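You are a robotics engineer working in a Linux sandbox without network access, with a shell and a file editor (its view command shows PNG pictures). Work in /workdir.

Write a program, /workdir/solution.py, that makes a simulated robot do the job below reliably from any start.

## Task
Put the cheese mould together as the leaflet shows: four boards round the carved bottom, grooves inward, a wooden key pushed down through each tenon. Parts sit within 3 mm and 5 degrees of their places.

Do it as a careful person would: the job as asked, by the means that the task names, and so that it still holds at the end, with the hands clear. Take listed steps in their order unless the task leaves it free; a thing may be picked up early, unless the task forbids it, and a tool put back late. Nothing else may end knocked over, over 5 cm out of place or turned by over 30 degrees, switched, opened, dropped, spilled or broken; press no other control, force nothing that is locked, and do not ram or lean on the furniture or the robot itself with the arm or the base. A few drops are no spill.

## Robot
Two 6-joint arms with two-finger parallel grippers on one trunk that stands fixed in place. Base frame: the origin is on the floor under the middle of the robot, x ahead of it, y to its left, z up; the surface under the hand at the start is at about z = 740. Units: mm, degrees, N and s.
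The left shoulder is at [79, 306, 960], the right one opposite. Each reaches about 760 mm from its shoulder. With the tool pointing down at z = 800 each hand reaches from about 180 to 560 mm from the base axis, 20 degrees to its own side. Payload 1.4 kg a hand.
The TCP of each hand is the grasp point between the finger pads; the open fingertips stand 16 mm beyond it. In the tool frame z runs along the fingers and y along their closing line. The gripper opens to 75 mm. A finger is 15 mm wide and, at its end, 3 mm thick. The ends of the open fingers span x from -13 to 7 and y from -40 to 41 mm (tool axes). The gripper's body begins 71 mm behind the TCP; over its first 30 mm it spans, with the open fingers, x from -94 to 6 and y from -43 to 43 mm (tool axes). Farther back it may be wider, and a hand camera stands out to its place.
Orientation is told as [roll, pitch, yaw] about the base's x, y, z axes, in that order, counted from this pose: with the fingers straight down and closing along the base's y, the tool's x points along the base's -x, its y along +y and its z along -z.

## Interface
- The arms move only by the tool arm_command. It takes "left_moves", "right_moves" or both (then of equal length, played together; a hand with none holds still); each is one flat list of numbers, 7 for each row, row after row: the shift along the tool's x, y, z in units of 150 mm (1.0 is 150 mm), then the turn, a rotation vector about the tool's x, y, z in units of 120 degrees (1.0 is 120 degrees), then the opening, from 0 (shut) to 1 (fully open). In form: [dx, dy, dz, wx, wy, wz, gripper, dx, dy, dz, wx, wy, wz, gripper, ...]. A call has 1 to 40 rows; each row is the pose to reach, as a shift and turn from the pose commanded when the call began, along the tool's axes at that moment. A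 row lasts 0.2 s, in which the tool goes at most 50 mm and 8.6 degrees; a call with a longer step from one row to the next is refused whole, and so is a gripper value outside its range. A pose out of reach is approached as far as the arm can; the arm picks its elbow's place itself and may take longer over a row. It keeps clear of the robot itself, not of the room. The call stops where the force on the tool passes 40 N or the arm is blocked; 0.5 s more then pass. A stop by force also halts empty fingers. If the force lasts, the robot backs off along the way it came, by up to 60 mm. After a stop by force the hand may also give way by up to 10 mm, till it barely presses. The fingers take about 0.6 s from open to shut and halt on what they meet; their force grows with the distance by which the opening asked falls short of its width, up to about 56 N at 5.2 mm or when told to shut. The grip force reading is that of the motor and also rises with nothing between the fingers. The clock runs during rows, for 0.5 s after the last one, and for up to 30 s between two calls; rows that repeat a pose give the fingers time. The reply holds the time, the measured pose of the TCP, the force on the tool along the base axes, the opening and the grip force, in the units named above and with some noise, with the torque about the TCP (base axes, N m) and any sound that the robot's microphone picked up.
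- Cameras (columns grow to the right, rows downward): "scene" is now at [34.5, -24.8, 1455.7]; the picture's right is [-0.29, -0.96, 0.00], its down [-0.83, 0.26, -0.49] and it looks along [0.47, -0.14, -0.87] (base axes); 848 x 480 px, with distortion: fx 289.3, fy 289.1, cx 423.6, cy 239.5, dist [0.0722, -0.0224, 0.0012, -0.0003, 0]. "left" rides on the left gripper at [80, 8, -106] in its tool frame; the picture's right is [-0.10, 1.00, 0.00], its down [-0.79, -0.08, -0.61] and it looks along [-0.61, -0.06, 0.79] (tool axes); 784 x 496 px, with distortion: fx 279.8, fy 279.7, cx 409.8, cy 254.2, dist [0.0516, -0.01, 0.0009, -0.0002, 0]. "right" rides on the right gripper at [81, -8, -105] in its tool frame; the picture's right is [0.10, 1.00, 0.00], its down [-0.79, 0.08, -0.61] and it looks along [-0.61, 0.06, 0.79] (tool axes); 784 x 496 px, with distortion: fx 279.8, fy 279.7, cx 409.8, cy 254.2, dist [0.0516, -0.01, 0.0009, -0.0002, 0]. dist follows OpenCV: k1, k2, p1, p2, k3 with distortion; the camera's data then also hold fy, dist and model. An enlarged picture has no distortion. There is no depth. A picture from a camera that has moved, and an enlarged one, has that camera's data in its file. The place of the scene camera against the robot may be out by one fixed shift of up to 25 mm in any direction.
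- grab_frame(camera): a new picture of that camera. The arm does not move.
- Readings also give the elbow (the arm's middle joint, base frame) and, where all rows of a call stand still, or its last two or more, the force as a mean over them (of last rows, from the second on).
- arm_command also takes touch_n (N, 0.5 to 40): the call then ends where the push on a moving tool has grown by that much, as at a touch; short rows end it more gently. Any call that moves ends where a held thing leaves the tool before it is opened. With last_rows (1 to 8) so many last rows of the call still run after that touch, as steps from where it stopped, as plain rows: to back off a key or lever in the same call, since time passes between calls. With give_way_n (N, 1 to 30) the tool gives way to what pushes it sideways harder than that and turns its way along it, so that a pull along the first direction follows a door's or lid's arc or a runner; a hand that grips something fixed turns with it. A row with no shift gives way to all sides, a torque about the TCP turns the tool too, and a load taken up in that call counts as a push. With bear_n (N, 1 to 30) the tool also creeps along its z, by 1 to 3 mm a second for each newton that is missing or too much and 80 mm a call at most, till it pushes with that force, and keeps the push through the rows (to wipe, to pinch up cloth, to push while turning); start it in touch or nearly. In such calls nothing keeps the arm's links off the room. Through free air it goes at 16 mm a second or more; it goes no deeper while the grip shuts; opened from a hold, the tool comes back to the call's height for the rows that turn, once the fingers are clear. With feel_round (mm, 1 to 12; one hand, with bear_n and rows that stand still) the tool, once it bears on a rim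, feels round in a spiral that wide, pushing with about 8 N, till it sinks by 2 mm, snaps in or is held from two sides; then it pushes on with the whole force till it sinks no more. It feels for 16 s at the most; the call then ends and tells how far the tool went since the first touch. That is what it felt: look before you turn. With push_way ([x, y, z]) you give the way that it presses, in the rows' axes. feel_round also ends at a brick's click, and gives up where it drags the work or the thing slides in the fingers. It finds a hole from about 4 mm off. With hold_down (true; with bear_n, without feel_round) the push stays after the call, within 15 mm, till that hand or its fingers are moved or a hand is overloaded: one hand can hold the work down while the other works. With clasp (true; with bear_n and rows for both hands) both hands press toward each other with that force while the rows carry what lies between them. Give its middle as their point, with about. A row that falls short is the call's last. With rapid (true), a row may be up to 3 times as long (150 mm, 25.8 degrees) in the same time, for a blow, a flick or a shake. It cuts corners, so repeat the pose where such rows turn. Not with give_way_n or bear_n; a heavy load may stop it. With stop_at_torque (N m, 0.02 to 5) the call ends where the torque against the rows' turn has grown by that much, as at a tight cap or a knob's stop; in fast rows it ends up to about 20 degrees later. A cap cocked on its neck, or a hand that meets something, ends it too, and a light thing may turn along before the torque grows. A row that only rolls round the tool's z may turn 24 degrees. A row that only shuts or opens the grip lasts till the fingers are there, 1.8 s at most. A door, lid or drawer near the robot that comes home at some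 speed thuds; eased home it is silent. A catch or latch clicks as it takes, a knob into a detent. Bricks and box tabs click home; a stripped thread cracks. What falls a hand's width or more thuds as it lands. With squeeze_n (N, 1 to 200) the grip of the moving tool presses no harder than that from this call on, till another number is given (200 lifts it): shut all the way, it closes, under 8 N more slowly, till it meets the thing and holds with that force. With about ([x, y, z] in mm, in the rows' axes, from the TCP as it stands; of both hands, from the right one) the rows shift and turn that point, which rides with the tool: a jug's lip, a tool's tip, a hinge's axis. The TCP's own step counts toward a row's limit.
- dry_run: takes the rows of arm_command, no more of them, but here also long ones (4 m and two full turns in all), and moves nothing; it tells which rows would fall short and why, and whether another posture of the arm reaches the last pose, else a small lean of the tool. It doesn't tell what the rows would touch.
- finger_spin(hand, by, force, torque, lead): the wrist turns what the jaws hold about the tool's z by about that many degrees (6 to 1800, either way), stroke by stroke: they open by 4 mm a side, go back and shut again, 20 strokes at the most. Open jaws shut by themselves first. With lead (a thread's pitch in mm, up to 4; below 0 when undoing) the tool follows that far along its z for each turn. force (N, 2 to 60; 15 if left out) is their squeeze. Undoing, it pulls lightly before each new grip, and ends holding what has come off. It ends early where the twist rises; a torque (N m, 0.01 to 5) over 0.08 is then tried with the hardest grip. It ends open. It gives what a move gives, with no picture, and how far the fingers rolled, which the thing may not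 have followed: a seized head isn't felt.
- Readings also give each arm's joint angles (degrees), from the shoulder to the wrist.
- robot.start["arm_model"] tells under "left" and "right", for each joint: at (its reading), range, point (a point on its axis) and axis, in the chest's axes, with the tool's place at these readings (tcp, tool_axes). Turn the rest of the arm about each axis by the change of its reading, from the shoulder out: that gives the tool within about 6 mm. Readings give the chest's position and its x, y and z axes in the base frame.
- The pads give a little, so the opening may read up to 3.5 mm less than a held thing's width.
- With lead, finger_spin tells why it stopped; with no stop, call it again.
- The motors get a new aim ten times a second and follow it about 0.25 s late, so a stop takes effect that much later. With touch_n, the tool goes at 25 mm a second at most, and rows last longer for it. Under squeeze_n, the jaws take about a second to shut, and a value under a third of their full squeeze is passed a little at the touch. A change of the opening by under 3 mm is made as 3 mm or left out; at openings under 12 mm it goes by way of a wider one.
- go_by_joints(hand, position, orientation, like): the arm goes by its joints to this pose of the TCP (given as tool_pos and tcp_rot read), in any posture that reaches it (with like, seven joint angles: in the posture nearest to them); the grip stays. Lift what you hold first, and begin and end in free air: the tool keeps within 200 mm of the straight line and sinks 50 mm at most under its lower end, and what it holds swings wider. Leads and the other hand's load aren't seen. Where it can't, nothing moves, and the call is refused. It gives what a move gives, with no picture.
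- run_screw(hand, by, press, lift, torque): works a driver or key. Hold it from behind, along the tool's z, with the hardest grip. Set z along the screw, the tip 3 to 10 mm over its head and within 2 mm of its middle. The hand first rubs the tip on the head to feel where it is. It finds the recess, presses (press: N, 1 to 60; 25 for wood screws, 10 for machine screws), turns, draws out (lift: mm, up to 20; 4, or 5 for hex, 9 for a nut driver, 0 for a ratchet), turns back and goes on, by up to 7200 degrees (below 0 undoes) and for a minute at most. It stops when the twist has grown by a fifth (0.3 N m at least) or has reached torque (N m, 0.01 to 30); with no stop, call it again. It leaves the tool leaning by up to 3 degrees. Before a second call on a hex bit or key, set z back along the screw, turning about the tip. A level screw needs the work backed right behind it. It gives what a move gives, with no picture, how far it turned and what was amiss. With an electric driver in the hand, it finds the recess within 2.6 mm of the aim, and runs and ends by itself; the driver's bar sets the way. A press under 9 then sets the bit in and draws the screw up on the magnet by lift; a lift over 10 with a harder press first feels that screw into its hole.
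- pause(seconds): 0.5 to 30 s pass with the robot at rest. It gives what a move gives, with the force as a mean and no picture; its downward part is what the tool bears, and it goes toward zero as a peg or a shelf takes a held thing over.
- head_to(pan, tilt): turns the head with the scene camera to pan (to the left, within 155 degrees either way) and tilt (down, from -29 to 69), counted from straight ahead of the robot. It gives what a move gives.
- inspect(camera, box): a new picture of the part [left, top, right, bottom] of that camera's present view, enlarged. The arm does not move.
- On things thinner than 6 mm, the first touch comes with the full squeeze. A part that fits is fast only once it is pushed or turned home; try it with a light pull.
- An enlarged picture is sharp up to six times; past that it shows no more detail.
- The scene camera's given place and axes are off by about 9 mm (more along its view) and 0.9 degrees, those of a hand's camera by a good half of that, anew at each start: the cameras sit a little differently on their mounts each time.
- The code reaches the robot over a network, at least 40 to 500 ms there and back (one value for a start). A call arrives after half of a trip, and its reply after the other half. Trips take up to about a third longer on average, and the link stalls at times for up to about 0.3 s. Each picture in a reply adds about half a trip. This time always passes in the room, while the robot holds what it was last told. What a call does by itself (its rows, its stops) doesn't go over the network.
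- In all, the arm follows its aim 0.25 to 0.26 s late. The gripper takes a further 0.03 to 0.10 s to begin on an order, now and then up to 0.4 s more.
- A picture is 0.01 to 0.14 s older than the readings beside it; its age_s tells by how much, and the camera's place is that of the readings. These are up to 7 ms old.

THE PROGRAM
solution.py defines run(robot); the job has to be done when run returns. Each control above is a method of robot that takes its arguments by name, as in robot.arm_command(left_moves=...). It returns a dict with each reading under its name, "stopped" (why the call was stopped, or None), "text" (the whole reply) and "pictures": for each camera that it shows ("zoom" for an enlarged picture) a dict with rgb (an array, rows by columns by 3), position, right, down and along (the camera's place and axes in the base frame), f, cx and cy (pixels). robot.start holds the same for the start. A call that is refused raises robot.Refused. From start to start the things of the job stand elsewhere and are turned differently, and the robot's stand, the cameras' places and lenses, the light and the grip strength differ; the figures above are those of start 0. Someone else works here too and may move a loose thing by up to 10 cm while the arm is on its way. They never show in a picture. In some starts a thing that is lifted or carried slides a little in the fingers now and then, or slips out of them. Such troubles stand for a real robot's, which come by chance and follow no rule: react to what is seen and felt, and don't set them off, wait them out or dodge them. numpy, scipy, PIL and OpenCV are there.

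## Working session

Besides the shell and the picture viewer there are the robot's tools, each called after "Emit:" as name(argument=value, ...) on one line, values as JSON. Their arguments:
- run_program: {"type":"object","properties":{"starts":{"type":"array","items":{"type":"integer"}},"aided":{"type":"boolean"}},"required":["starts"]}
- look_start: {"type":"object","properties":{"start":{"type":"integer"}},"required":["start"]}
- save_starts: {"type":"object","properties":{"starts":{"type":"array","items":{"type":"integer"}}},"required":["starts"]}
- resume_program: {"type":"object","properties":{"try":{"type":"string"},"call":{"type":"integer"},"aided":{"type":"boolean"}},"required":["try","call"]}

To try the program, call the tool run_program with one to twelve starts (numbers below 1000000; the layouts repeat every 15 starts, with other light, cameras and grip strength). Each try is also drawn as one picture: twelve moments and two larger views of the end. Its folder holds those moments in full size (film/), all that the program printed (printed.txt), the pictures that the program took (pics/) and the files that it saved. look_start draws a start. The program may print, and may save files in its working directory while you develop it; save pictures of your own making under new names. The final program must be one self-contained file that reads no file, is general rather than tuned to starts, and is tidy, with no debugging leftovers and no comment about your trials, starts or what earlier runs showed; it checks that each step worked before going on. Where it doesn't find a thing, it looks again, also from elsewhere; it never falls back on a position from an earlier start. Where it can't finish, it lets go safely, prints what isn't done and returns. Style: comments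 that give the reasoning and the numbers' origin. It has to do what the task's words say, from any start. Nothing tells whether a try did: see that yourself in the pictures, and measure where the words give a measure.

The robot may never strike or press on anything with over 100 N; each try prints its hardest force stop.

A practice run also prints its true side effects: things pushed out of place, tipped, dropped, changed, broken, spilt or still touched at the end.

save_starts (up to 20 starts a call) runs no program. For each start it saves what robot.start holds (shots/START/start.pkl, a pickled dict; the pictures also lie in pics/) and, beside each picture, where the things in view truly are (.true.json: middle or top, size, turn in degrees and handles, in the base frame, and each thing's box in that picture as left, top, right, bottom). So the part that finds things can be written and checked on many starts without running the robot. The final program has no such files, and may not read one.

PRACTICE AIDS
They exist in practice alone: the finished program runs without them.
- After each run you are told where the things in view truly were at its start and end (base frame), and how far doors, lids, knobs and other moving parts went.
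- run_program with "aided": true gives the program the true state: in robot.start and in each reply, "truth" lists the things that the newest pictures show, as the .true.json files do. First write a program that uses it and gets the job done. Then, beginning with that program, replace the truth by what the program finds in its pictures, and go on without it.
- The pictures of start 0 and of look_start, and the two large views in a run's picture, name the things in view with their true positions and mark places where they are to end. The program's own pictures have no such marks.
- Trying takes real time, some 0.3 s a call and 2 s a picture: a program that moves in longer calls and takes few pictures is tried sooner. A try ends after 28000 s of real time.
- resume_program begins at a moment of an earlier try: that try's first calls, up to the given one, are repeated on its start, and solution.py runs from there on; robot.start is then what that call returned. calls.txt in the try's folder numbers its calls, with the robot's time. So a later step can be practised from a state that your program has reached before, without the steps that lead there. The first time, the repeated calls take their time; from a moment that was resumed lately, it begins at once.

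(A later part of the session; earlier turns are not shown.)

Emit:
run_program(starts=[99,100,102,103,104,105,106,107,108,109,110,111])

```text
start 99: the program ran to its end; ended at 729 s after 539 calls; force stops 0; side effects: none; picture: runs/029_start99/film.png
truly, at the start (base frame, mm): carved mould bottom middle [482.0, -24.0, 751.0], turned -68.0 degrees; tenon board middle [343.0, 264.0, 772.0], turned 73.0 degrees; mortise board middle [507.0, 148.0, 772.0], turned -8.0 degrees; tenon board middle [501.0, -315.0, 772.0], turned 162.0 degrees; mortise board middle [651.0, -72.0, 772.0], turned 90.0 degrees; wooden key middle [502.0, 345.0, 773.0], turned -90.0 degrees; wooden key middle [562.0, 345.0, 773.0], turned -90.0 degrees; wooden key middle [502.0, -245.0, 773.0], turned -90.0 degrees; wooden key middle [562.0, -245.0, 773.0], turned -90.0 degrees
truly, at the end (base frame, mm): carved mould bottom middle [366.0, -2.0, 751.0], turned -87.0 degrees; tenon board middle [433.0, 1.0, 772.0], turned 93.0 degrees; mortise board middle [362.0, 66.0, 772.0], turned -177.0 degrees; tenon board middle [298.0, -6.0, 772.0], turned -88.0 degrees; mortise board middle [368.0, -69.0, 772.0], turned 3.0 degrees; wooden key middle [429.0, 83.0, 794.0], turned -177.0 degrees; wooden key middle [295.0, 76.0, 794.0], turned -177.0 degrees; wooden key middle [436.0, -80.0, 794.0], turned -177.0 degrees; wooden key middle [301.0, -87.0, 794.0], turned -178.0 degrees
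in take pic 125: Looking again: the right arm stopped: row 11 (row 11: joint 4 at its end (1 is at the shoulder); short by 2.0 mm and 7.0 degrees).
The mould is together.
real 951 s, 250 pictures

start 100: the program ran to its end; ended at 227 s after 279 calls; force stops 0; side effects: none; picture: runs/029_start100/film.png
truly, at the start (base frame, mm): carved mould bottom middle [396.0, 53.0, 751.0], turned 32.0 degrees; tenon board middle [596.0, 188.0, 772.0], turned -170.0 degrees; mortise board middle [353.0, 318.0, 772.0], turned 76.0 degrees; tenon board middle [607.0, 47.0, 772.0], turned -5.0 degrees; mortise board middle [488.0, -211.0, 772.0], turned -165.0 degrees; wooden key middle [502.0, 295.0, 773.0], turned -90.0 degrees; wooden key middle [562.0, 295.0, 773.0], turned -90.0 degrees; wooden key middle [502.0, -295.0, 773.0], turned -90.0 degrees; wooden key middle [562.0, -295.0, 773.0], turned -90.0 degrees
truly, at the end (base frame, mm): carved mould bottom middle [351.0, 7.0, 751.0], turned 0.0 degrees; tenon board middle [582.0, 131.0, 749.0], turned -148.0 degrees; mortise board middle [353.0, 318.0, 772.0], turned 76.0 degrees; tenon board middle [607.0, 47.0, 772.0], turned -5.0 degrees; mortise board middle [488.0, -211.0, 772.0], turned -165.0 degrees; wooden key middle [502.0, 295.0, 773.0], turned -90.0 degrees; wooden key middle [562.0, 295.0, 773.0], turned -90.0 degrees; wooden key middle [502.0, -295.0, 773.0], turned -90.0 degrees; wooden key middle [562.0, -295.0, 773.0], turned -90.0 degrees
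in seat_tenon_board pic 55: Looking again: the left arm stopped: stopped in row 4 (left hand): the held thing left the tool; the commanded pose is now the measured one.
in park pic 67: Looking again: no way to move a tenon.
in park pic 78: Looking again: no way to move a tenon.
in park pic 89: Looking again: no way to move a tenon.
in park pic 100: Looking again: no way to move a tenon.
in park pic 111: Looking again: no way to move a tenon.
in park pic 122: Looking again: no way to move a tenon.
in park pic 133: Looking again: no way to move a tenon.
in park pic 144: Looking again: no way to move a tenon.
in park pic 155: Looking again: no way to move a tenon.
in park pic 166: Looking again: no way to move a tenon.
in park pic 177: Looking again: no way to move a tenon.
in park pic 188: Looking again: no way to move a tenon.
in park pic 199: Looking again: no way to move a tenon.
Not in place: 2 of the tenon boards, 2 of the mortise boards, 4 of the keys
real 381 s, 210 pictures

start 102: the program ran to its end; ended at 590 s after 510 calls; force stops 0; side effects: none; picture: runs/029_start102/film.png
truly, at the start (base frame, mm): carved mould bottom middle [645.0, -39.0, 751.0], turned 97.0 degrees; tenon board middle [515.0, 264.0, 772.0], turned 6.0 degrees; mortise board middle [320.0, 291.0, 772.0], turned 76.0 degrees; tenon board middle [558.0, -314.0, 772.0], turned -11.0 degrees; mortise board middle [323.0, 59.0, 772.0], turned -166.0 degrees; wooden key middle [502.0, 395.0, 773.0], turned -90.0 degrees; wooden key middle [562.0, 395.0, 773.0], turned -90.0 degrees; wooden key middle [502.0, -195.0, 773.0], turned -90.0 degrees; wooden key middle [562.0, -195.0, 773.0], turned -90.0 degrees
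truly, at the end (base frame, mm): carved mould bottom middle [355.0, -3.0, 751.0], turned 90.0 degrees; tenon board middle [289.0, -2.0, 772.0], turned -90.0 degrees; mortise board middle [356.0, 66.0, 772.0], turned 180.0 degrees; tenon board middle [423.0, -2.0, 772.0], turned 90.0 degrees; mortise board middle [355.0, -69.0, 772.0], turned 0.0 degrees; wooden key middle [423.0, 78.0, 794.0], turned -180.0 degrees; wooden key middle [289.0, 80.0, 794.0], turned 0.0 degrees; wooden key middle [422.0, -83.0, 794.0], turned 179.0 degrees; wooden key middle [288.0, -83.0, 794.0], turned -1.0 degrees
The mould is together.
real 820 s, 234 pictures

start 103: the program ran to its end; ended at 617 s after 483 calls; force stops 0; side effects: none; picture: runs/029_start103/film.png
truly, at the start (base frame, mm): carved mould bottom middle [521.0, 104.0, 751.0], turned -52.0 degrees; tenon board middle [496.0, 368.0, 772.0], turned 7.0 degrees; mortise board middle [380.0, 566.0, 772.0], turned -144.0 degrees; tenon board middle [305.0, 56.0, 772.0], turned 177.0 degrees; mortise board middle [595.0, -102.0, 772.0], turned 117.0 degrees; wooden key middle [452.0, 445.0, 773.0], turned -90.0 degrees; wooden key middle [512.0, 445.0, 773.0], turned -90.0 degrees; wooden key middle [452.0, -145.0, 773.0], turned -90.0 degrees; wooden key middle [512.0, -145.0, 773.0], turned -90.0 degrees
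truly, at the end (base frame, mm): carved mould bottom middle [350.0, 48.0, 751.0], turned -93.0 degrees; tenon board middle [283.0, 53.0, 772.0], turned -94.0 degrees; mortise board middle [354.0, 116.0, 772.0], turned 176.0 degrees; tenon board middle [417.0, 45.0, 772.0], turned 86.0 degrees; mortise board middle [346.0, -18.0, 772.0], turned -4.0 degrees; wooden key middle [422.0, 126.0, 794.0], turned 176.0 degrees; wooden key middle [288.0, 134.0, 794.0], turned 176.0 degrees; wooden key middle [411.0, -36.0, 794.0], turned 176.0 degrees; wooden key middle [278.0, -28.0, 794.0], turned 176.0 degrees
The mould is together.
real 841 s, 230 pictures

start 104: the program ran to its end; ended at 968 s after 606 calls; force stops 0; side effects: none; picture: runs/029_start104/film.png
truly, at the start (base frame, mm): carved mould bottom middle [604.0, 188.0, 751.0], turned 21.0 degrees; tenon board middle [312.0, 114.0, 772.0], turned -13.0 degrees; mortise board middle [383.0, 484.0, 772.0], turned 11.0 degrees; tenon board middle [434.0, -35.0, 772.0], turned 160.0 degrees; mortise board middle [559.0, -123.0, 772.0], turned 4.0 degrees; wooden key middle [452.0, 395.0, 773.0], turned -90.0 degrees; wooden key middle [512.0, 395.0, 773.0], turned -90.0 degrees; wooden key middle [452.0, -195.0, 773.0], turned -90.0 degrees; wooden key middle [512.0, -195.0, 773.0], turned -90.0 degrees
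truly, at the end (base frame, mm): carved mould bottom middle [345.0, 10.0, 751.0], turned 2.0 degrees; tenon board middle [411.0, 11.0, 772.0], turned 92.0 degrees; mortise board middle [342.0, 76.0, 772.0], turned -178.0 degrees; tenon board middle [277.0, 7.0, 772.0], turned -88.0 degrees; mortise board middle [346.0, -58.0, 772.0], turned 2.0 degrees; wooden key middle [409.0, 92.0, 794.0], turned -178.0 degrees; wooden key middle [274.0, 88.0, 794.0], turned -178.0 degrees; wooden key middle [414.0, -70.0, 794.0], turned -179.0 degrees; wooden key middle [279.0, -74.0, 794.0], turned -178.0 degrees
in lift pic 80: Looking again: the left arm stopped: stopped in row 4 (left hand): the held thing left the tool; the commanded pose is now the measured one.
The mould is together.
real 1171 s, 279 pictures

start 105: the program ran to its end; ended at 292 s after 330 calls; force stops 0; side effects: none; picture: runs/029_start105/film.png
truly, at the start (base frame, mm): carved mould bottom middle [509.0, -181.0, 751.0], turned -113.0 degrees; tenon board middle [634.0, 181.0, 772.0], turned -130.0 degrees; mortise board middle [302.0, 206.0, 772.0], turned 133.0 degrees; tenon board middle [319.0, -359.0, 772.0], turned 143.0 degrees; mortise board middle [615.0, -516.0, 772.0], turned -99.0 degrees; wooden key middle [452.0, 145.0, 773.0], turned -90.0 degrees; wooden key middle [512.0, 145.0, 773.0], turned -90.0 degrees; wooden key middle [452.0, -445.0, 773.0], turned -90.0 degrees; wooden key middle [512.0, -445.0, 773.0], turned -90.0 degrees
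truly, at the end (base frame, mm): carved mould bottom middle [349.0, -57.0, 751.0], turned -92.0 degrees; tenon board middle [581.0, -85.0, 749.0], turned 130.0 degrees; mortise board middle [302.0, 206.0, 772.0], turned 133.0 degrees; tenon board middle [282.0, -53.0, 772.0], turned -92.0 degrees; mortise board middle [615.0, -516.0, 772.0], turned -99.0 degrees; wooden key middle [452.0, 145.0, 773.0], turned -90.0 degrees; wooden key middle [512.0, 145.0, 773.0], turned -90.0 degrees; wooden key middle [452.0, -445.0, 773.0], turned -90.0 degrees; wooden key middle [512.0, -445.0, 773.0], turned -90.0 degrees
in seat_tenon_board pic 78: Looking again: the right arm stopped: stopped in row 4 (right hand): the held thing left the tool; the commanded pose is now the measured one.
in park pic 91: Looking again: no way to move a tenon.
in park pic 102: Looking again: no way to move a tenon.
in park pic 113: Looking again: no way to move a tenon.
in park pic 124: Looking again: no way to move a tenon.
in park pic 135: Looking again: no way to move a tenon.
in park pic 146: Looking again: no way to move a tenon.
in park pic 157: Looking again: no way to move a tenon.
in park pic 168: Looking again: no way to move a tenon.
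in park pic 179: Looking again: no way to move a tenon.
in park pic 190: Looking again: no way to move a tenon.
in park pic 201: Looking again: no way to move a tenon.
in park pic 212: Looking again: no way to move a tenon.
in park pic 223: Looking again: no way to move a tenon.
Not in place: 1 of the tenon boards, 2 of the mortise boards, 4 of the keys
real 458 s, 234 pictures

start 106: the program ran to its end; ended at 946 s after 667 calls; force stops 0; side effects: none; picture: runs/029_start106/film.png
truly, at the start (base frame, mm): carved mould bottom middle [488.0, -62.0, 751.0], turned 164.0 degrees; tenon board middle [315.0, 146.0, 772.0], turned 106.0 degrees; mortise board middle [573.0, 249.0, 772.0], turned 26.0 degrees; tenon board middle [446.0, -340.0, 772.0], turned -10.0 degrees; mortise board middle [627.0, 46.0, 772.0], turned -102.0 degrees; wooden key middle [502.0, 345.0, 773.0], turned -90.0 degrees; wooden key middle [562.0, 345.0, 773.0], turned -90.0 degrees; wooden key middle [502.0, -245.0, 773.0], turned -90.0 degrees; wooden key middle [562.0, -245.0, 773.0], turned -90.0 degrees
truly, at the end (base frame, mm): carved mould bottom middle [391.0, 19.0, 751.0], turned -177.0 degrees; tenon board middle [324.0, 14.0, 772.0], turned -87.0 degrees; mortise board middle [395.0, -49.0, 772.0], turned 3.0 degrees; tenon board middle [458.0, 22.0, 772.0], turned 93.0 degrees; mortise board middle [387.0, 85.0, 772.0], turned -177.0 degrees; wooden key middle [452.0, 103.0, 794.0], turned -177.0 degrees; wooden key middle [320.0, 95.0, 794.0], turned 4.0 degrees; wooden key middle [462.0, -59.0, 794.0], turned -177.0 degrees; wooden key middle [329.0, -67.0, 794.0], turned -177.0 degrees
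in seat_tenon_board pic 88: Looking again: a tenon board would not go over the bottom's edge.
The mould is together.
real 1146 s, 304 pictures

start 107: the program ran to its end; ended at 667 s after 590 calls; force stops 0; side effects: none; picture: runs/029_start107/film.png
truly, at the start (base frame, mm): carved mould bottom middle [444.0, -95.0, 751.0], turned 167.0 degrees; tenon board middle [604.0, -27.0, 772.0], turned -57.0 degrees; mortise board middle [424.0, 125.0, 772.0], turned -156.0 degrees; tenon board middle [610.0, -410.0, 772.0], turned 54.0 degrees; mortise board middle [496.0, -236.0, 772.0], turned 8.0 degrees; wooden key middle [502.0, 295.0, 773.0], turned -90.0 degrees; wooden key middle [562.0, 295.0, 773.0], turned -90.0 degrees; wooden key middle [502.0, -295.0, 773.0], turned -90.0 degrees; wooden key middle [562.0, -295.0, 773.0], turned -90.0 degrees
truly, at the end (base frame, mm): carved mould bottom middle [366.0, -7.0, 751.0], turned -180.0 degrees; tenon board middle [299.0, -7.0, 772.0], turned -90.0 degrees; mortise board middle [366.0, 62.0, 772.0], turned -180.0 degrees; tenon board middle [433.0, -6.0, 772.0], turned 90.0 degrees; mortise board middle [367.0, -74.0, 772.0], turned 0.0 degrees; wooden key middle [433.0, 75.0, 794.0], turned 180.0 degrees; wooden key middle [299.0, 74.0, 794.0], turned -179.0 degrees; wooden key middle [433.0, -88.0, 794.0], turned 180.0 degrees; wooden key middle [299.0, -89.0, 794.0], turned 179.0 degrees
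in seat_tenon_board pic 71: Looking again: a tenon board would not go over the bottom's edge.
The mould is together.
real 940 s, 277 pictures

start 108: the program ran to its end; ended at 720 s after 578 calls; force stops 0; side effects: none; picture: runs/029_start108/film.png
truly, at the start (base frame, mm): carved mould bottom middle [478.0, -124.0, 751.0], turned 144.0 degrees; tenon board middle [607.0, -182.0, 772.0], turned -100.0 degrees; mortise board middle [520.0, 27.0, 772.0], turned 179.0 degrees; tenon board middle [406.0, -319.0, 772.0], turned -155.0 degrees; mortise board middle [535.0, -441.0, 772.0], turned -171.0 degrees; wooden key middle [502.0, 95.0, 773.0], turned -90.0 degrees; wooden key middle [562.0, 95.0, 773.0], turned -90.0 degrees; wooden key middle [502.0, -495.0, 773.0], turned -90.0 degrees; wooden key middle [562.0, -495.0, 773.0], turned -90.0 degrees
truly, at the end (base frame, mm): carved mould bottom middle [352.0, -14.0, 751.0], turned 177.0 degrees; tenon board middle [419.0, -17.0, 772.0], turned 87.0 degrees; mortise board middle [355.0, 54.0, 772.0], turned 177.0 degrees; tenon board middle [285.0, -9.0, 772.0], turned -93.0 degrees; mortise board middle [348.0, -80.0, 772.0], turned -3.0 degrees; wooden key middle [423.0, 64.0, 794.0], turned 178.0 degrees; wooden key middle [289.0, 71.0, 794.0], turned 176.0 degrees; wooden key middle [414.0, -98.0, 794.0], turned 177.0 degrees; wooden key middle [279.0, -91.0, 794.0], turned 177.0 degrees
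in drag pic 65: Looking again: a bottom is not where it was.
The mould is together.
real 983 s, 285 pictures

start 109: the program ran to its end; ended at 729 s after 507 calls; force stops 0; side effects: none; picture: runs/029_start109/film.png
truly, at the start (base frame, mm): carved mould bottom middle [479.0, -79.0, 751.0], turned -67.0 degrees; tenon board middle [518.0, 94.0, 772.0], turned 28.0 degrees; mortise board middle [581.0, 298.0, 772.0], turned 143.0 degrees; tenon board middle [560.0, -222.0, 772.0], turned -163.0 degrees; mortise board middle [464.0, -342.0, 772.0], turned -4.0 degrees; wooden key middle [502.0, 195.0, 773.0], turned -90.0 degrees; wooden key middle [562.0, 195.0, 773.0], turned -90.0 degrees; wooden key middle [502.0, -395.0, 773.0], turned -90.0 degrees; wooden key middle [562.0, -395.0, 773.0], turned -90.0 degrees
truly, at the end (base frame, mm): carved mould bottom middle [361.0, 5.0, 751.0], turned -88.0 degrees; tenon board middle [428.0, 7.0, 772.0], turned 93.0 degrees; mortise board middle [358.0, 71.0, 772.0], turned -178.0 degrees; tenon board middle [294.0, 1.0, 772.0], turned -87.0 degrees; mortise board middle [365.0, -64.0, 772.0], turned 2.0 degrees; wooden key middle [425.0, 88.0, 794.0], turned -177.0 degrees; wooden key middle [290.0, 82.0, 794.0], turned -177.0 degrees; wooden key middle [298.0, -80.0, 794.0], turned 2.0 degrees; wooden key middle [433.0, -74.0, 794.0], turned 1.0 degrees
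The mould is together.
real 942 s, 243 pictures

start 110: the program ran to its end; ended at 765 s after 569 calls; force stops 0; side effects: none; picture: runs/029_start110/film.png
truly, at the start (base frame, mm): carved mould bottom middle [468.0, -47.0, 751.0], turned 16.0 degrees; tenon board middle [594.0, 119.0, 772.0], turned -19.0 degrees; mortise board middle [374.0, 128.0, 772.0], turned -175.0 degrees; tenon board middle [335.0, 64.0, 772.0], turned -175.0 degrees; mortise board middle [668.0, -200.0, 772.0], turned 94.0 degrees; wooden key middle [452.0, 245.0, 773.0], turned -90.0 degrees; wooden key middle [512.0, 245.0, 773.0], turned -90.0 degrees; wooden key middle [452.0, -345.0, 773.0], turned -90.0 degrees
truly, at the end (base frame, mm): carved mould bottom middle [370.0, 7.0, 751.0], turned 2.0 degrees; tenon board middle [437.0, 10.0, 772.0], turned 92.0 degrees; mortise board middle [368.0, 75.0, 772.0], turned -178.0 degrees; tenon board middle [303.0, 5.0, 772.0], turned -88.0 degrees; mortise board middle [372.0, -60.0, 772.0], turned 2.0 degrees; wooden key middle [435.0, 91.0, 794.0], turned -179.0 degrees; wooden key middle [301.0, 86.0, 794.0], turned -177.0 degrees; wooden key middle [440.0, -72.0, 794.0], turned -179.0 degrees; wooden key middle [306.0, -76.0, 794.0], turned -178.0 degrees
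The mould is together.
real 1010 s, 264 pictures

start 111: the program ran to its end; ended at 787 s after 622 calls; force stops 0; side effects: none; picture: runs/029_start111/film.png
truly, at the start (base frame, mm): carved mould bottom middle [540.0, -116.0, 751.0], turned -121.0 degrees; tenon board middle [537.0, 327.0, 772.0], turned -26.0 degrees; mortise board middle [534.0, 148.0, 772.0], turned -175.0 degrees; tenon board middle [622.0, -329.0, 772.0], turned -85.0 degrees; mortise board middle [411.0, 68.0, 772.0], turned -9.0 degrees; wooden key middle [452.0, 245.0, 773.0], turned -90.0 degrees; wooden key middle [512.0, 245.0, 773.0], turned -90.0 degrees; wooden key middle [452.0, -345.0, 773.0], turned -90.0 degrees; wooden key middle [512.0, -345.0, 773.0], turned -90.0 degrees
truly, at the end (base frame, mm): carved mould bottom middle [347.0, -13.0, 751.0], turned -93.0 degrees; tenon board middle [280.0, -9.0, 772.0], turned -94.0 degrees; mortise board middle [351.0, 54.0, 772.0], turned 177.0 degrees; tenon board middle [414.0, -16.0, 772.0], turned 86.0 degrees; mortise board middle [342.0, -80.0, 772.0], turned -3.0 degrees; wooden key middle [419.0, 64.0, 794.0], turned 176.0 degrees; wooden key middle [284.0, 72.0, 794.0], turned 177.0 degrees; wooden key middle [408.0, -97.0, 794.0], turned 176.0 degrees; wooden key middle [274.0, -90.0, 794.0], turned 176.0 degrees
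in set_down pic 66: Looking again: the right arm stopped: stopped in row 4 (right hand): the held thing left the tool; the commanded pose is now the measured one.
in seat_mortise_board pic 190: Looking again: the right arm stopped: stopped in row 1 (right hand): the held thing left the tool; the commanded pose is now the measured one.
The mould is together.
real 1046 s, 313 pictures
```

```bash
cd /workdir; mkdir -p logs; for d in runs/029*; do cp $d/log.txt logs/$(basename $d).txt; done; for s in 100 105; do echo == $s; grep -n -B22 -A6 "left the tool" runs/029_start$s/log.txt | cut -c1-160 | head -34; done; python3 - <<'E'
import cv2,glob,numpy as np
a=[]
for s,n in((100,56),(100,67),(105,79),(105,91)):
    ps=sorted(glob.glob(f'/workdir/runs/029_start{s}/pics/*zoom*.png'))
    a.append(cv2.resize(cv2.imread(ps[n-2 if n in(67,91) else n-2]),(640,362)))
cv2.imwrite('/workdir/pics/s.png',np.vstack([np.hstack(a[:2]),np.hstack(a[2:])]))
E
```

```text
== 100
111-CHECKPOINT 102
112-TAKE tenon1@[592.2 196.9 740.0] left c3.6 o57
113-  mv left 13 t147 [567.5 210.6 906.5] lag [1.5 -1.4 2.0] F [-4.0 0.0 -1.4] w 57.0  
114-  pic 51 scene b0:0.98 t1:0.89 t2:0.91 m3:0.85 m4:0.93 h5:0.90 h6:0.82 k7:0.89 k8:0.89
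115-  pic 52 left t1:0.91 t2:0.91 h5:0.90 k8:0.94
116-  mv left 7 t150 [571.5 210.7 830.6] lag [0.8 -1.8 4.9] F [0.2 -0.6 1.0] w 57.0  
117-  pic 53 left t1:0.94 t2:0.88 h5:0.87 k8:0.94
118-  mv left 4 t152 [579.3 209.2 819.2] lag [0.4 0.5 2.5] F [-2.6 0.3 0.4] w 57.0  
119-  mv left 4 t153 [574.4 208.3 813.2] lag [-0.5 0.9 -3.2] F [4.0 -0.2 -0.1] w 57.0  
120-  mv left 4 t154 [578.4 207.2 823.1] lag [-1.3 0.8 -3.6] F [-0.8 0.4 -0.9] w 57.0  
121-  mv left 5 t156 [586.4 202.3 783.3] lag [0.3 2.2 2.3] F [-9.2 1.4 0.9] w 57.0  
122-  mv left 4 t158 [585.8 201.1 785.2] lag [1.8 2.4 2.4] F [-3.9 1.0 0.1] w 57.0  
123-  pic 54 left t1:0.95 t2:0.96 h5:0.89
124-  mv left 4 t160 [584.6 198.3 783.5] lag [1.0 0.9 1.1] F [1.2 0.3 0.6] w 57.0  
125-  mv left 4 t161 [583.5 200.0 780.8] lag [-2.5 0.3 -5.4] F [0.5 -0.3 -0.4] w 57.0  
126-  mv left 4 t162 [588.7 199.4 789.4] lag [-1.3 -0.1 -3.8] F [1.8 -0.6 -0.1] w 57.0  
127-  mv left 2 t164 [588.3 199.2 791.7] lag [-1.7 -0.2 -1.5] F [-2.1 -0.5 -0.5] w 17.5  
128-LIFT tenon1@[593.9 187.4 741.5]
129-  mv left 4 t165 [588.5 199.6 828.5] lag [-1.7 0.6 -9.4] F [8.1 -0.8 -2.0] w 17.5  
130-  pic 55 left t1:0.95 t2:0.93 h5:0.89 k8:0.93
131-SEAT_TENON_BOARD tenon1@[593.0 186.8 779.7] [418.4 10.7 740.0]
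132-  mv left 4 t169 [563.8 201.7 906.9] lag [-0.1 -0.3 -1.7] F [0.4 -1.6 0.0] w 0.0  
133:TROUBLE the left arm stopped: stopped in row 4 (left hand): the held thing left the tool; the commanded pose is now the measured one in seat_tenon_board
134-CHECKPOINT 121
135-SECURE
136-  mv left 2 t170 [563.8 201.7 906.9] lag [-0.1 -0.3 -1.7] F [0.7 -0.7 0.8] w 0.0  
137-SURVEY
138-  mv left 26 t176 [192.1 538.6 963.6] lag [2.1 -1.6 -1.3] F [1.1 0.8 1.2] w 0.0  
139-  pic 56 scene b0:0.98
== 105
170-  mv left 2 t209 [546.7 -65.9 791.0] lag [-1.4 -0.2 1.5] F [-3.2 0.9 0.2] w 38.4  
171-  mv left 4 t210 [532.3 -37.9 824.9] lag [-1.3 -0.6 -3.5] F [5.5 -2.9 -1.0] w 38.4  
172-  pic 73 left t1:0.93 h6:0.76
173-CHECKPOINT 153
174-TAKE tenon1@[559.8 -90.5 740.0] right c0.8 o48
175-  mv left 4 t212 [532.1 -37.0 902.8] lag [-1.7 0.4 -5.8] F [0.2 0.0 -2.5] w 38.4  
176-  mv left 35 t221 [191.3 540.4 964.2] lag [1.2 0.2 -0.9] F [1.0 -0.5 -0.5] w 38.4  
177-  mv right 29 t228 [540.4 -106.5 907.0] lag [0.4 -1.3 2.0] F [-1.5 -0.8 -0.3] w 47.3  
178-  pic 74 scene b0:0.97 t1:0.75 t2:0.87 m3:0.93 h5:0.87
179-  pic 75 right b0:0.93 t1:0.94
180-  mv right 6 t230 [554.8 -99.2 835.6] lag [0.5 0.7 4.3] F [-0.2 0.4 -0.2] w 47.3  
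181-  pic 76 right b0:0.95 t1:0.96
182-  mv right 4 t232 [557.0 -98.8 821.8] lag [0.4 1.4 4.5] F [4.6 3.1 1.2] w 47.3  
183-  mv right 5 t234 [559.4 -97.6 785.2] lag [0.8 1.3 3.7] F [-4.6 -2.4 -0.2] w 47.3  
184-  pic 77 right b0:0.94 t1:0.94
185-  mv right 2 t235 [558.8 -97.2 784.3] lag [0.7 1.2 3.2] F [1.7 1.0 1.8] w 17.3  
186-LIFT tenon1@[560.9 -90.1 740.1]
187-  mv right 4 t237 [554.8 -100.5 817.8] lag [-3.6 -1.8 -8.5] F [-6.8 -3.1 -3.5] w 17.3  
188-  pic 78 right b0:0.95 t1:0.97 t2:0.84
189-SEAT_TENON_BOARD tenon1@[554.9 -94.4 774.0] [417.8 -58.6 740.0]
190-  mv right 1 t238 [555.0 -99.9 825.7] lag [-3.3 -1.3 -8.8] F [-5.0 -2.4 -2.3] w 17.3  
191-  mv right 4 t241 [543.2 -105.8 912.2] lag [0.1 -0.5 0.9] F [-2.5 -1.8 -1.1] w 0.0  
192:TROUBLE the right arm stopped: stopped in row 4 (right hand): the held thing left the tool; the commanded pose is now the measured one in seat_tenon_board
193-CHECKPOINT 171
194-SECURE
195-  mv right 2 t242 [543.3 -105.8 912.3] lag [0.2 -0.5 1.0] F [-1.9 -1.3 -0.1] w 0.0  
196-SURVEY
197-  mv right 29 t249 [190.6 -541.2 963.7] lag [0.7 -1.1 -1.3] F [1.0 -0.9 0.2] w 0.0  
198-  pic 79 scene b0:0.99 t2:0.98
```

View /workdir/pics/s.png

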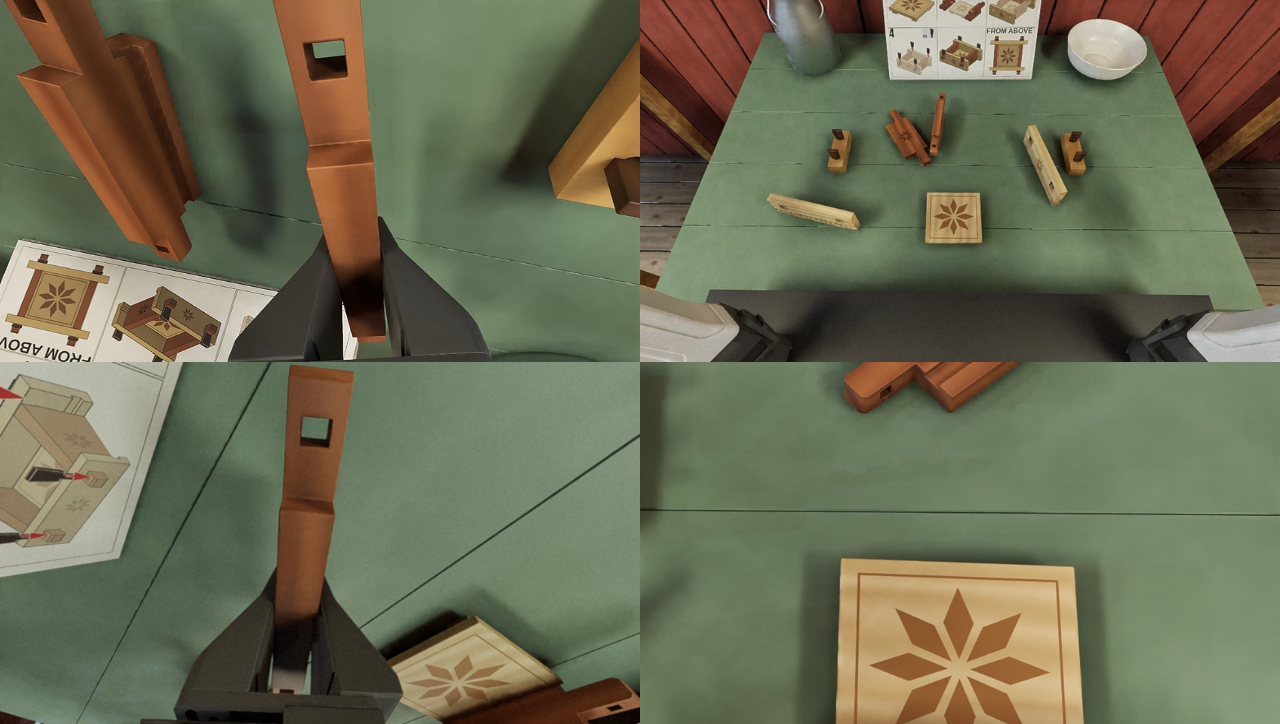

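```bash
cd /workdir; for s in 106 107; do echo == $s; awk '/^SEAT_TENON/{buf=""} {buf=buf"\n"$0} /TROUBLE a tenon/{print buf; exit}' logs/029_start$s.txt | grep -v " pic " | cut -c1-130; done; echo == 99; grep -B5 -A1 "TROUBLE" logs/029_start99.txt | cut -c1-150
```

```text
== 106

SEAT_TENON_BOARD tenon1@[316.8 301.3 781.1] [283.6 -2.2 740.0]
  mv left 4 t265 [317.8 305.2 904.2] lag [-3.0 0.7 -3.7] F [-1.2 1.6 -4.1] w 17.5  
  mv left 17 t270 [261.3 5.0 903.6] lag [1.0 1.9 -1.5] F [-1.0 1.9 -1.9] w 17.5  
  mv left 7 t273 [258.8 3.7 834.6] lag [0.9 0.1 1.4] F [0.0 0.0 -0.8] w 17.5  
  mv left 5 t275 [259.0 2.4 795.1] lag [-0.3 -0.1 0.8] F [0.2 -0.1 -0.2] w 17.5  
  mv left 5 t277 [260.4 2.2 787.2] lag [-0.2 -0.7 0.4] F [-2.2 1.9 -0.5] w 17.5  
  >> tenon [24.3] [0.8 -24.3 1.5][0.4 0.1 -0.4]
  mv left 5 t280 [268.9 3.3 784.9] lag [-1.2 0.4 -0.8] F [-1.4 2.0 -0.4] w 17.5  
  >> tenon [15.4] [-0.9 -15.4 -0.8][0.1 0.0 0.1]
  mv left 5 t282 [277.9 2.1 786.2] lag [-1.3 0.6 -0.7] F [-5.3 5.9 -1.9] w 17.5  
  >> tenon [6.6] [-0.1 -6.6 -0.2][-0.0 0.1 -0.4]
  mv left 5 t284 [286.0 1.6 785.1] lag [-2.8 0.6 -1.6] F [-3.8 3.5 -0.1] w 17.5  
  >> tenon [3.5] [-0.5 -3.5 -1.1][-0.2 0.0 -1.0]
  mv left 5 t287 [290.9 1.6 785.6] lag [-3.5 1.7 -1.5] F [-2.0 0.9 -0.8] w 17.5  
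  >> tenon [4.3] [-1.8 -4.3 -0.6][-0.3 0.1 -0.7]
  mv left 5 t289 [297.1 -1.1 786.6] lag [-3.3 0.3 -0.5] F [3.0 -5.8 -1.5] w 17.5  
  >> tenon [4.3] [0.2 -4.3 -0.1][-0.3 -0.1 -0.1]
  mv left 5 t292 [304.4 -0.6 785.5] lag [-3.5 1.1 -1.0] F [-0.4 1.5 -1.5] w 17.5  
  >> tenon [4.3] [-0.2 -4.3 -0.6][-0.2 -0.0 -0.2]
  mv left 5 t294 [312.3 -0.4 785.5] lag [-2.9 1.3 -0.9] F [-7.1 6.7 0.7] w 17.5  
  >> tenon [4.2] [-0.2 -4.2 -0.5][-0.2 -0.0 -0.1]
  mv left 5 t296 [319.1 -2.0 785.4] lag [-3.1 0.6 -0.8] F [-5.2 4.0 -0.5] w 17.5  
TROUBLE a tenon board would not go over the bottom's edge in seat_tenon_board
== 107

SEAT_TENON_BOARD tenon1@[604.5 -395.2 779.2] [290.2 -7.7 740.0]
  mv right 1 t165 [604.4 -391.7 830.5] lag [-1.7 1.1 -4.9] F [4.4 -1.0 -1.1] w 17.6  
  mv right 4 t167 [581.2 -387.3 899.9] lag [-1.4 2.4 -10.0] F [-5.9 1.2 -3.1] w 17.6  
  mv right 37 t175 [265.3 -10.2 902.5] lag [-0.6 -0.2 -2.5] F [0.9 1.6 0.1] w 17.6  
  mv right 8 t178 [266.2 -11.2 825.1] lag [0.2 0.4 2.2] F [-1.9 -1.7 0.2] w 17.6  
  mv right 5 t180 [266.6 -9.6 786.3] lag [-0.5 1.3 1.1] F [0.3 -0.5 0.3] w 17.6  
  mv right 5 t182 [267.1 -9.0 779.4] lag [-0.2 1.8 1.6] F [-0.7 1.0 2.0] w 17.6  
  >> tenon [23.4] [-0.8 -23.4 1.6][0.4 0.1 0.2]
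  mv right 5 t183 [274.6 -12.1 776.8] lag [-1.6 -0.4 1.0] F [-1.4 -1.4 0.9] w 17.6  
  >> tenon [16.3] [2.2 -16.3 -1.3][0.0 -0.4 -0.4]
  mv right 5 t185 [283.8 -10.1 776.5] lag [-1.9 -0.5 0.1] F [-3.1 -1.8 -0.3] w 17.6  
  >> tenon [7.5] [-0.3 -7.5 -0.8][-0.2 -0.3 0.5]
  mv right 5 t187 [292.3 -10.6 777.8] lag [-3.3 -0.6 0.9] F [-3.2 -1.2 -0.2] w 17.6  
  >> tenon [7.2] [-0.4 -7.2 -0.2][-0.1 0.1 -0.3]
  mv right 5 t189 [300.7 -10.4 777.3] lag [-3.9 0.3 0.8] F [-2.2 -1.0 -0.1] w 17.6  
  >> tenon [7.3] [-0.9 -7.3 -0.5][-0.3 -0.1 -0.1]
  mv right 5 t191 [309.7 -11.7 776.9] lag [-3.8 -0.3 0.6] F [-3.0 -2.4 0.0] w 17.6  
  >> tenon [7.4] [-0.7 -7.4 -1.0][-0.3 -0.1 -0.4]
  mv right 5 t193 [320.2 -12.2 777.0] lag [-2.5 0.0 0.8] F [-4.0 -4.3 -0.1] w 17.6  
  >> tenon [7.5] [-0.9 -7.4 -1.0][-0.4 -0.1 -0.3]
  mv right 5 t195 [329.2 -12.3 776.5] lag [-4.1 0.7 0.7] F [-3.0 -2.2 1.0] w 17.6  
  >> tenon [7.4] [-1.5 -7.3 -1.2][-0.3 -0.0 -0.4]
  mv right 5 t197 [338.8 -13.2 777.3] lag [-3.7 0.4 1.7] F [1.7 3.8 -1.2] w 17.6  
TROUBLE a tenon board would not go over the bottom's edge in seat_tenon_board
== 99
CHECKPOINT 285
TAKE mortise4@[527.6 -90.8 740.0] right c1.5 o48
  mv right 4 t416 [527.4 -159.0 908.4] lag [-0.2 0.7 -3.2] F [-4.5 0.0 -3.5] w 37.4  
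  mv right 10 t419 [422.2 -189.2 927.4] lag [-1.1 1.5 -2.5] F [1.0 0.0 -0.5] w 47.6  
  mv right 33 t423 [448.6 -174.6 928.8] lag [2.6 0.8 -0.9] F [11.3 2.1 1.9] w 47.6  
TROUBLE the right arm stopped: row 11 (row 11: joint 4 at its end (1 is at the shoulder); short by 2.0 mm and 7.0 degrees) in take
CHECKPOINT 289
```

```bash
cd /workdir; awk '/TROUBLE a tenon/{f=1} f{print} /^RELEASE/&&f{n++} n==2{exit}' logs/029_start106.txt | grep -v " pic .*scene" | cut -c1-130; awk '/^TAKE/{buf=""} {buf=buf"\n"$0} /^SEAT_TENON/{print buf; exit}' logs/029_start107.txt | cut -c1-130; python3 - <<'E'
import cv2,glob,numpy as np
a=[]
for s,n in((106,82),(106,87)):
    a.append(cv2.imread(f'/workdir/runs/029_start{s}/ov/%03d.jpg'%n))
cv2.imwrite('/workdir/pics/s.png',np.hstack(a))
E
```

```text
TROUBLE a tenon board would not go over the bottom's edge in seat_tenon_board
CHECKPOINT 190
SECURE
  mv left 2 t298 [319.2 -2.2 785.7] lag [-3.0 0.4 -0.6] F [-2.1 1.3 -0.8] w 17.5  
RELEASE tenon1@[318.8 -6.7 739.4]
  mv left 2 t299 [319.8 -2.7 786.0] lag [-2.6 -0.1 -0.4] F [-1.7 2.3 -0.2] w 38.5  
  mv left 4 t301 [322.1 -6.2 832.1] lag [-2.7 -0.4 -4.6] F [5.0 -4.6 -2.3] w 38.5  
  pic 89 left b0:0.99 t1:0.88
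  mv left 3 t302 [322.2 -6.0 905.9] lag [-2.3 -0.5 -4.4] F [1.5 -1.4 -0.9] w 38.5  
SURVEY
  mv left 28 t310 [192.2 541.1 964.6] lag [2.1 0.9 -0.8] F [0.8 0.9 0.8] w 38.5  
FIND_GROOVE tenon2@[425.1 -368.1 740.0]
FIND_GROOVE mortise3@[592.6 212.6 740.0]
FIND_GROOVE mortise4@[632.7 5.3 740.0]
CHECKPOINT 208
TAKE tenon1@[318.7 -7.8 740.0] left c0.8 o48
  mv left 27 t322 [311.2 -1.7 906.0] lag [1.1 1.2 0.8] F [0.8 0.6 -0.4] w 47.5  
  pic 102 left b0:0.99 t1:0.97
  mv left 6 t325 [308.4 -1.4 836.6] lag [1.0 -0.3 3.3] F [1.1 -2.2 1.4] w 47.5  
  pic 103 left b0:0.96 t1:0.93
  mv left 4 t327 [310.8 -2.4 821.2] lag [-0.9 -0.8 2.5] F [-1.3 0.0 0.1] w 47.5  
  mv left 5 t329 [317.2 -4.1 786.2] lag [-0.1 -1.7 2.3] F [-4.9 4.0 2.3] w 47.5  
  pic 104 left b0:0.98 t1:0.92
  mv left 2 t331 [315.2 -4.6 785.2] lag [-0.5 -1.7 1.5] F [-1.0 1.1 1.0] w 17.5  
SEAT_TENON_BOARD tenon1@[320.9 -8.0 740.1] [322.3 -7.6 740.0]
  pic 105 left b0:0.21 t1:0.93
  pic 105 left b0:0.89 t1:0.89
  >> tenon [6.3] [1.8 -6.2 0.8][7.0 0.0 0.7]
  mv left 8 t334 [312.2 -1.3 784.9] lag [-1.3 -0.2 1.3] F [-3.0 1.3 0.6] w 17.5  
  pic 106 left b0:0.97 t1:0.93
  >> tenon [14.8] [-1.2 -14.8 -0.2][0.4 0.0 -0.2]
  mv left 5 t336 [319.8 -3.0 784.7] lag [-2.3 -0.1 1.1] F [-2.0 0.5 -0.4] w 17.5  
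  pic 107 left b0:0.98 t1:0.89
  >> tenon [7.1] [0.4 -7.1 -0.6][0.0 -0.0 0.2]
  mv left 5 t338 [328.8 -3.6 784.1] lag [-3.4 -0.6 0.3] F [-1.6 1.9 -0.2] w 17.5  
  pic 108 left b0:0.98 t1:0.93
  >> tenon [-0.4] [0.8 0.4 -0.8][-0.2 0.0 0.1]
RELEASE tenon1@[329.1 -6.5 739.2]

TAKE tenon1@[605.2 -397.9 740.0] right c0.8 o48
  mv left 25 t141 [191.6 541.9 965.7] lag [1.8 2.3 0.1] F [1.8 1.7 0.7] w 0.0  
  mv right 24 t147 [585.8 -386.5 908.2] lag [0.6 -0.3 3.2] F [-4.4 0.0 -0.4] w 47.5  
  pic 55 scene b0:0.98 t1:0.89 t2:0.80 m3:0.88 m4:0.89 h5:0.85 h6:0.89 k9:0.89 k10:0.87
  pic 56 right t1:0.78 h6:0.92 k9:0.78 k10:0.92
  mv right 7 t150 [601.6 -388.8 832.3] lag [-0.7 -0.6 2.7] F [-4.1 0.3 -0.1] w 47.5  
  pic 57 right t1:0.89 h6:0.93 k10:0.87
  mv right 4 t151 [607.8 -389.3 823.8] lag [0.7 -0.4 4.2] F [0.0 -0.9 0.3] w 47.5  
  mv right 4 t153 [601.9 -388.4 814.8] lag [-2.0 -0.5 -5.9] F [0.3 -0.2 -0.8] w 47.5  
  mv right 4 t154 [609.6 -389.9 828.5] lag [-0.1 -1.0 -2.0] F [-0.6 -0.9 0.0] w 47.5  
  mv right 6 t156 [606.2 -390.1 782.0] lag [1.0 -0.6 4.9] F [0.1 0.0 -0.3] w 47.5  
  mv right 4 t157 [610.1 -390.9 785.7] lag [0.8 0.3 2.1] F [-7.0 1.9 -0.4] w 47.5  
  pic 58 right t1:0.92 h6:0.94
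  mv right 4 t159 [607.3 -390.9 782.6] lag [-0.5 1.9 -1.3] F [-9.4 1.6 -0.2] w 47.5  
  mv right 4 t160 [610.8 -392.7 789.6] lag [1.5 1.2 2.6] F [-3.5 0.9 0.6] w 47.5  
  mv right 4 t162 [604.8 -391.4 777.5] lag [-1.3 1.6 -3.5] F [3.1 -0.4 0.1] w 47.5  
  mv right 2 t163 [604.7 -391.9 777.2] lag [-1.4 1.1 -3.7] F [-0.7 -0.3 0.2] w 17.6  
LIFT tenon1@[606.7 -396.4 739.7]
  mv right 4 t164 [603.7 -391.9 816.5] lag [-2.6 1.4 -9.4] F [-1.5 0.8 -2.8] w 17.6  
  pic 59 right t1:0.91 h6:0.92 k10:0.87
SEAT_TENON_BOARD tenon1@[604.5 -395.2 779.2] [290.2 -7.7 740.0]
```

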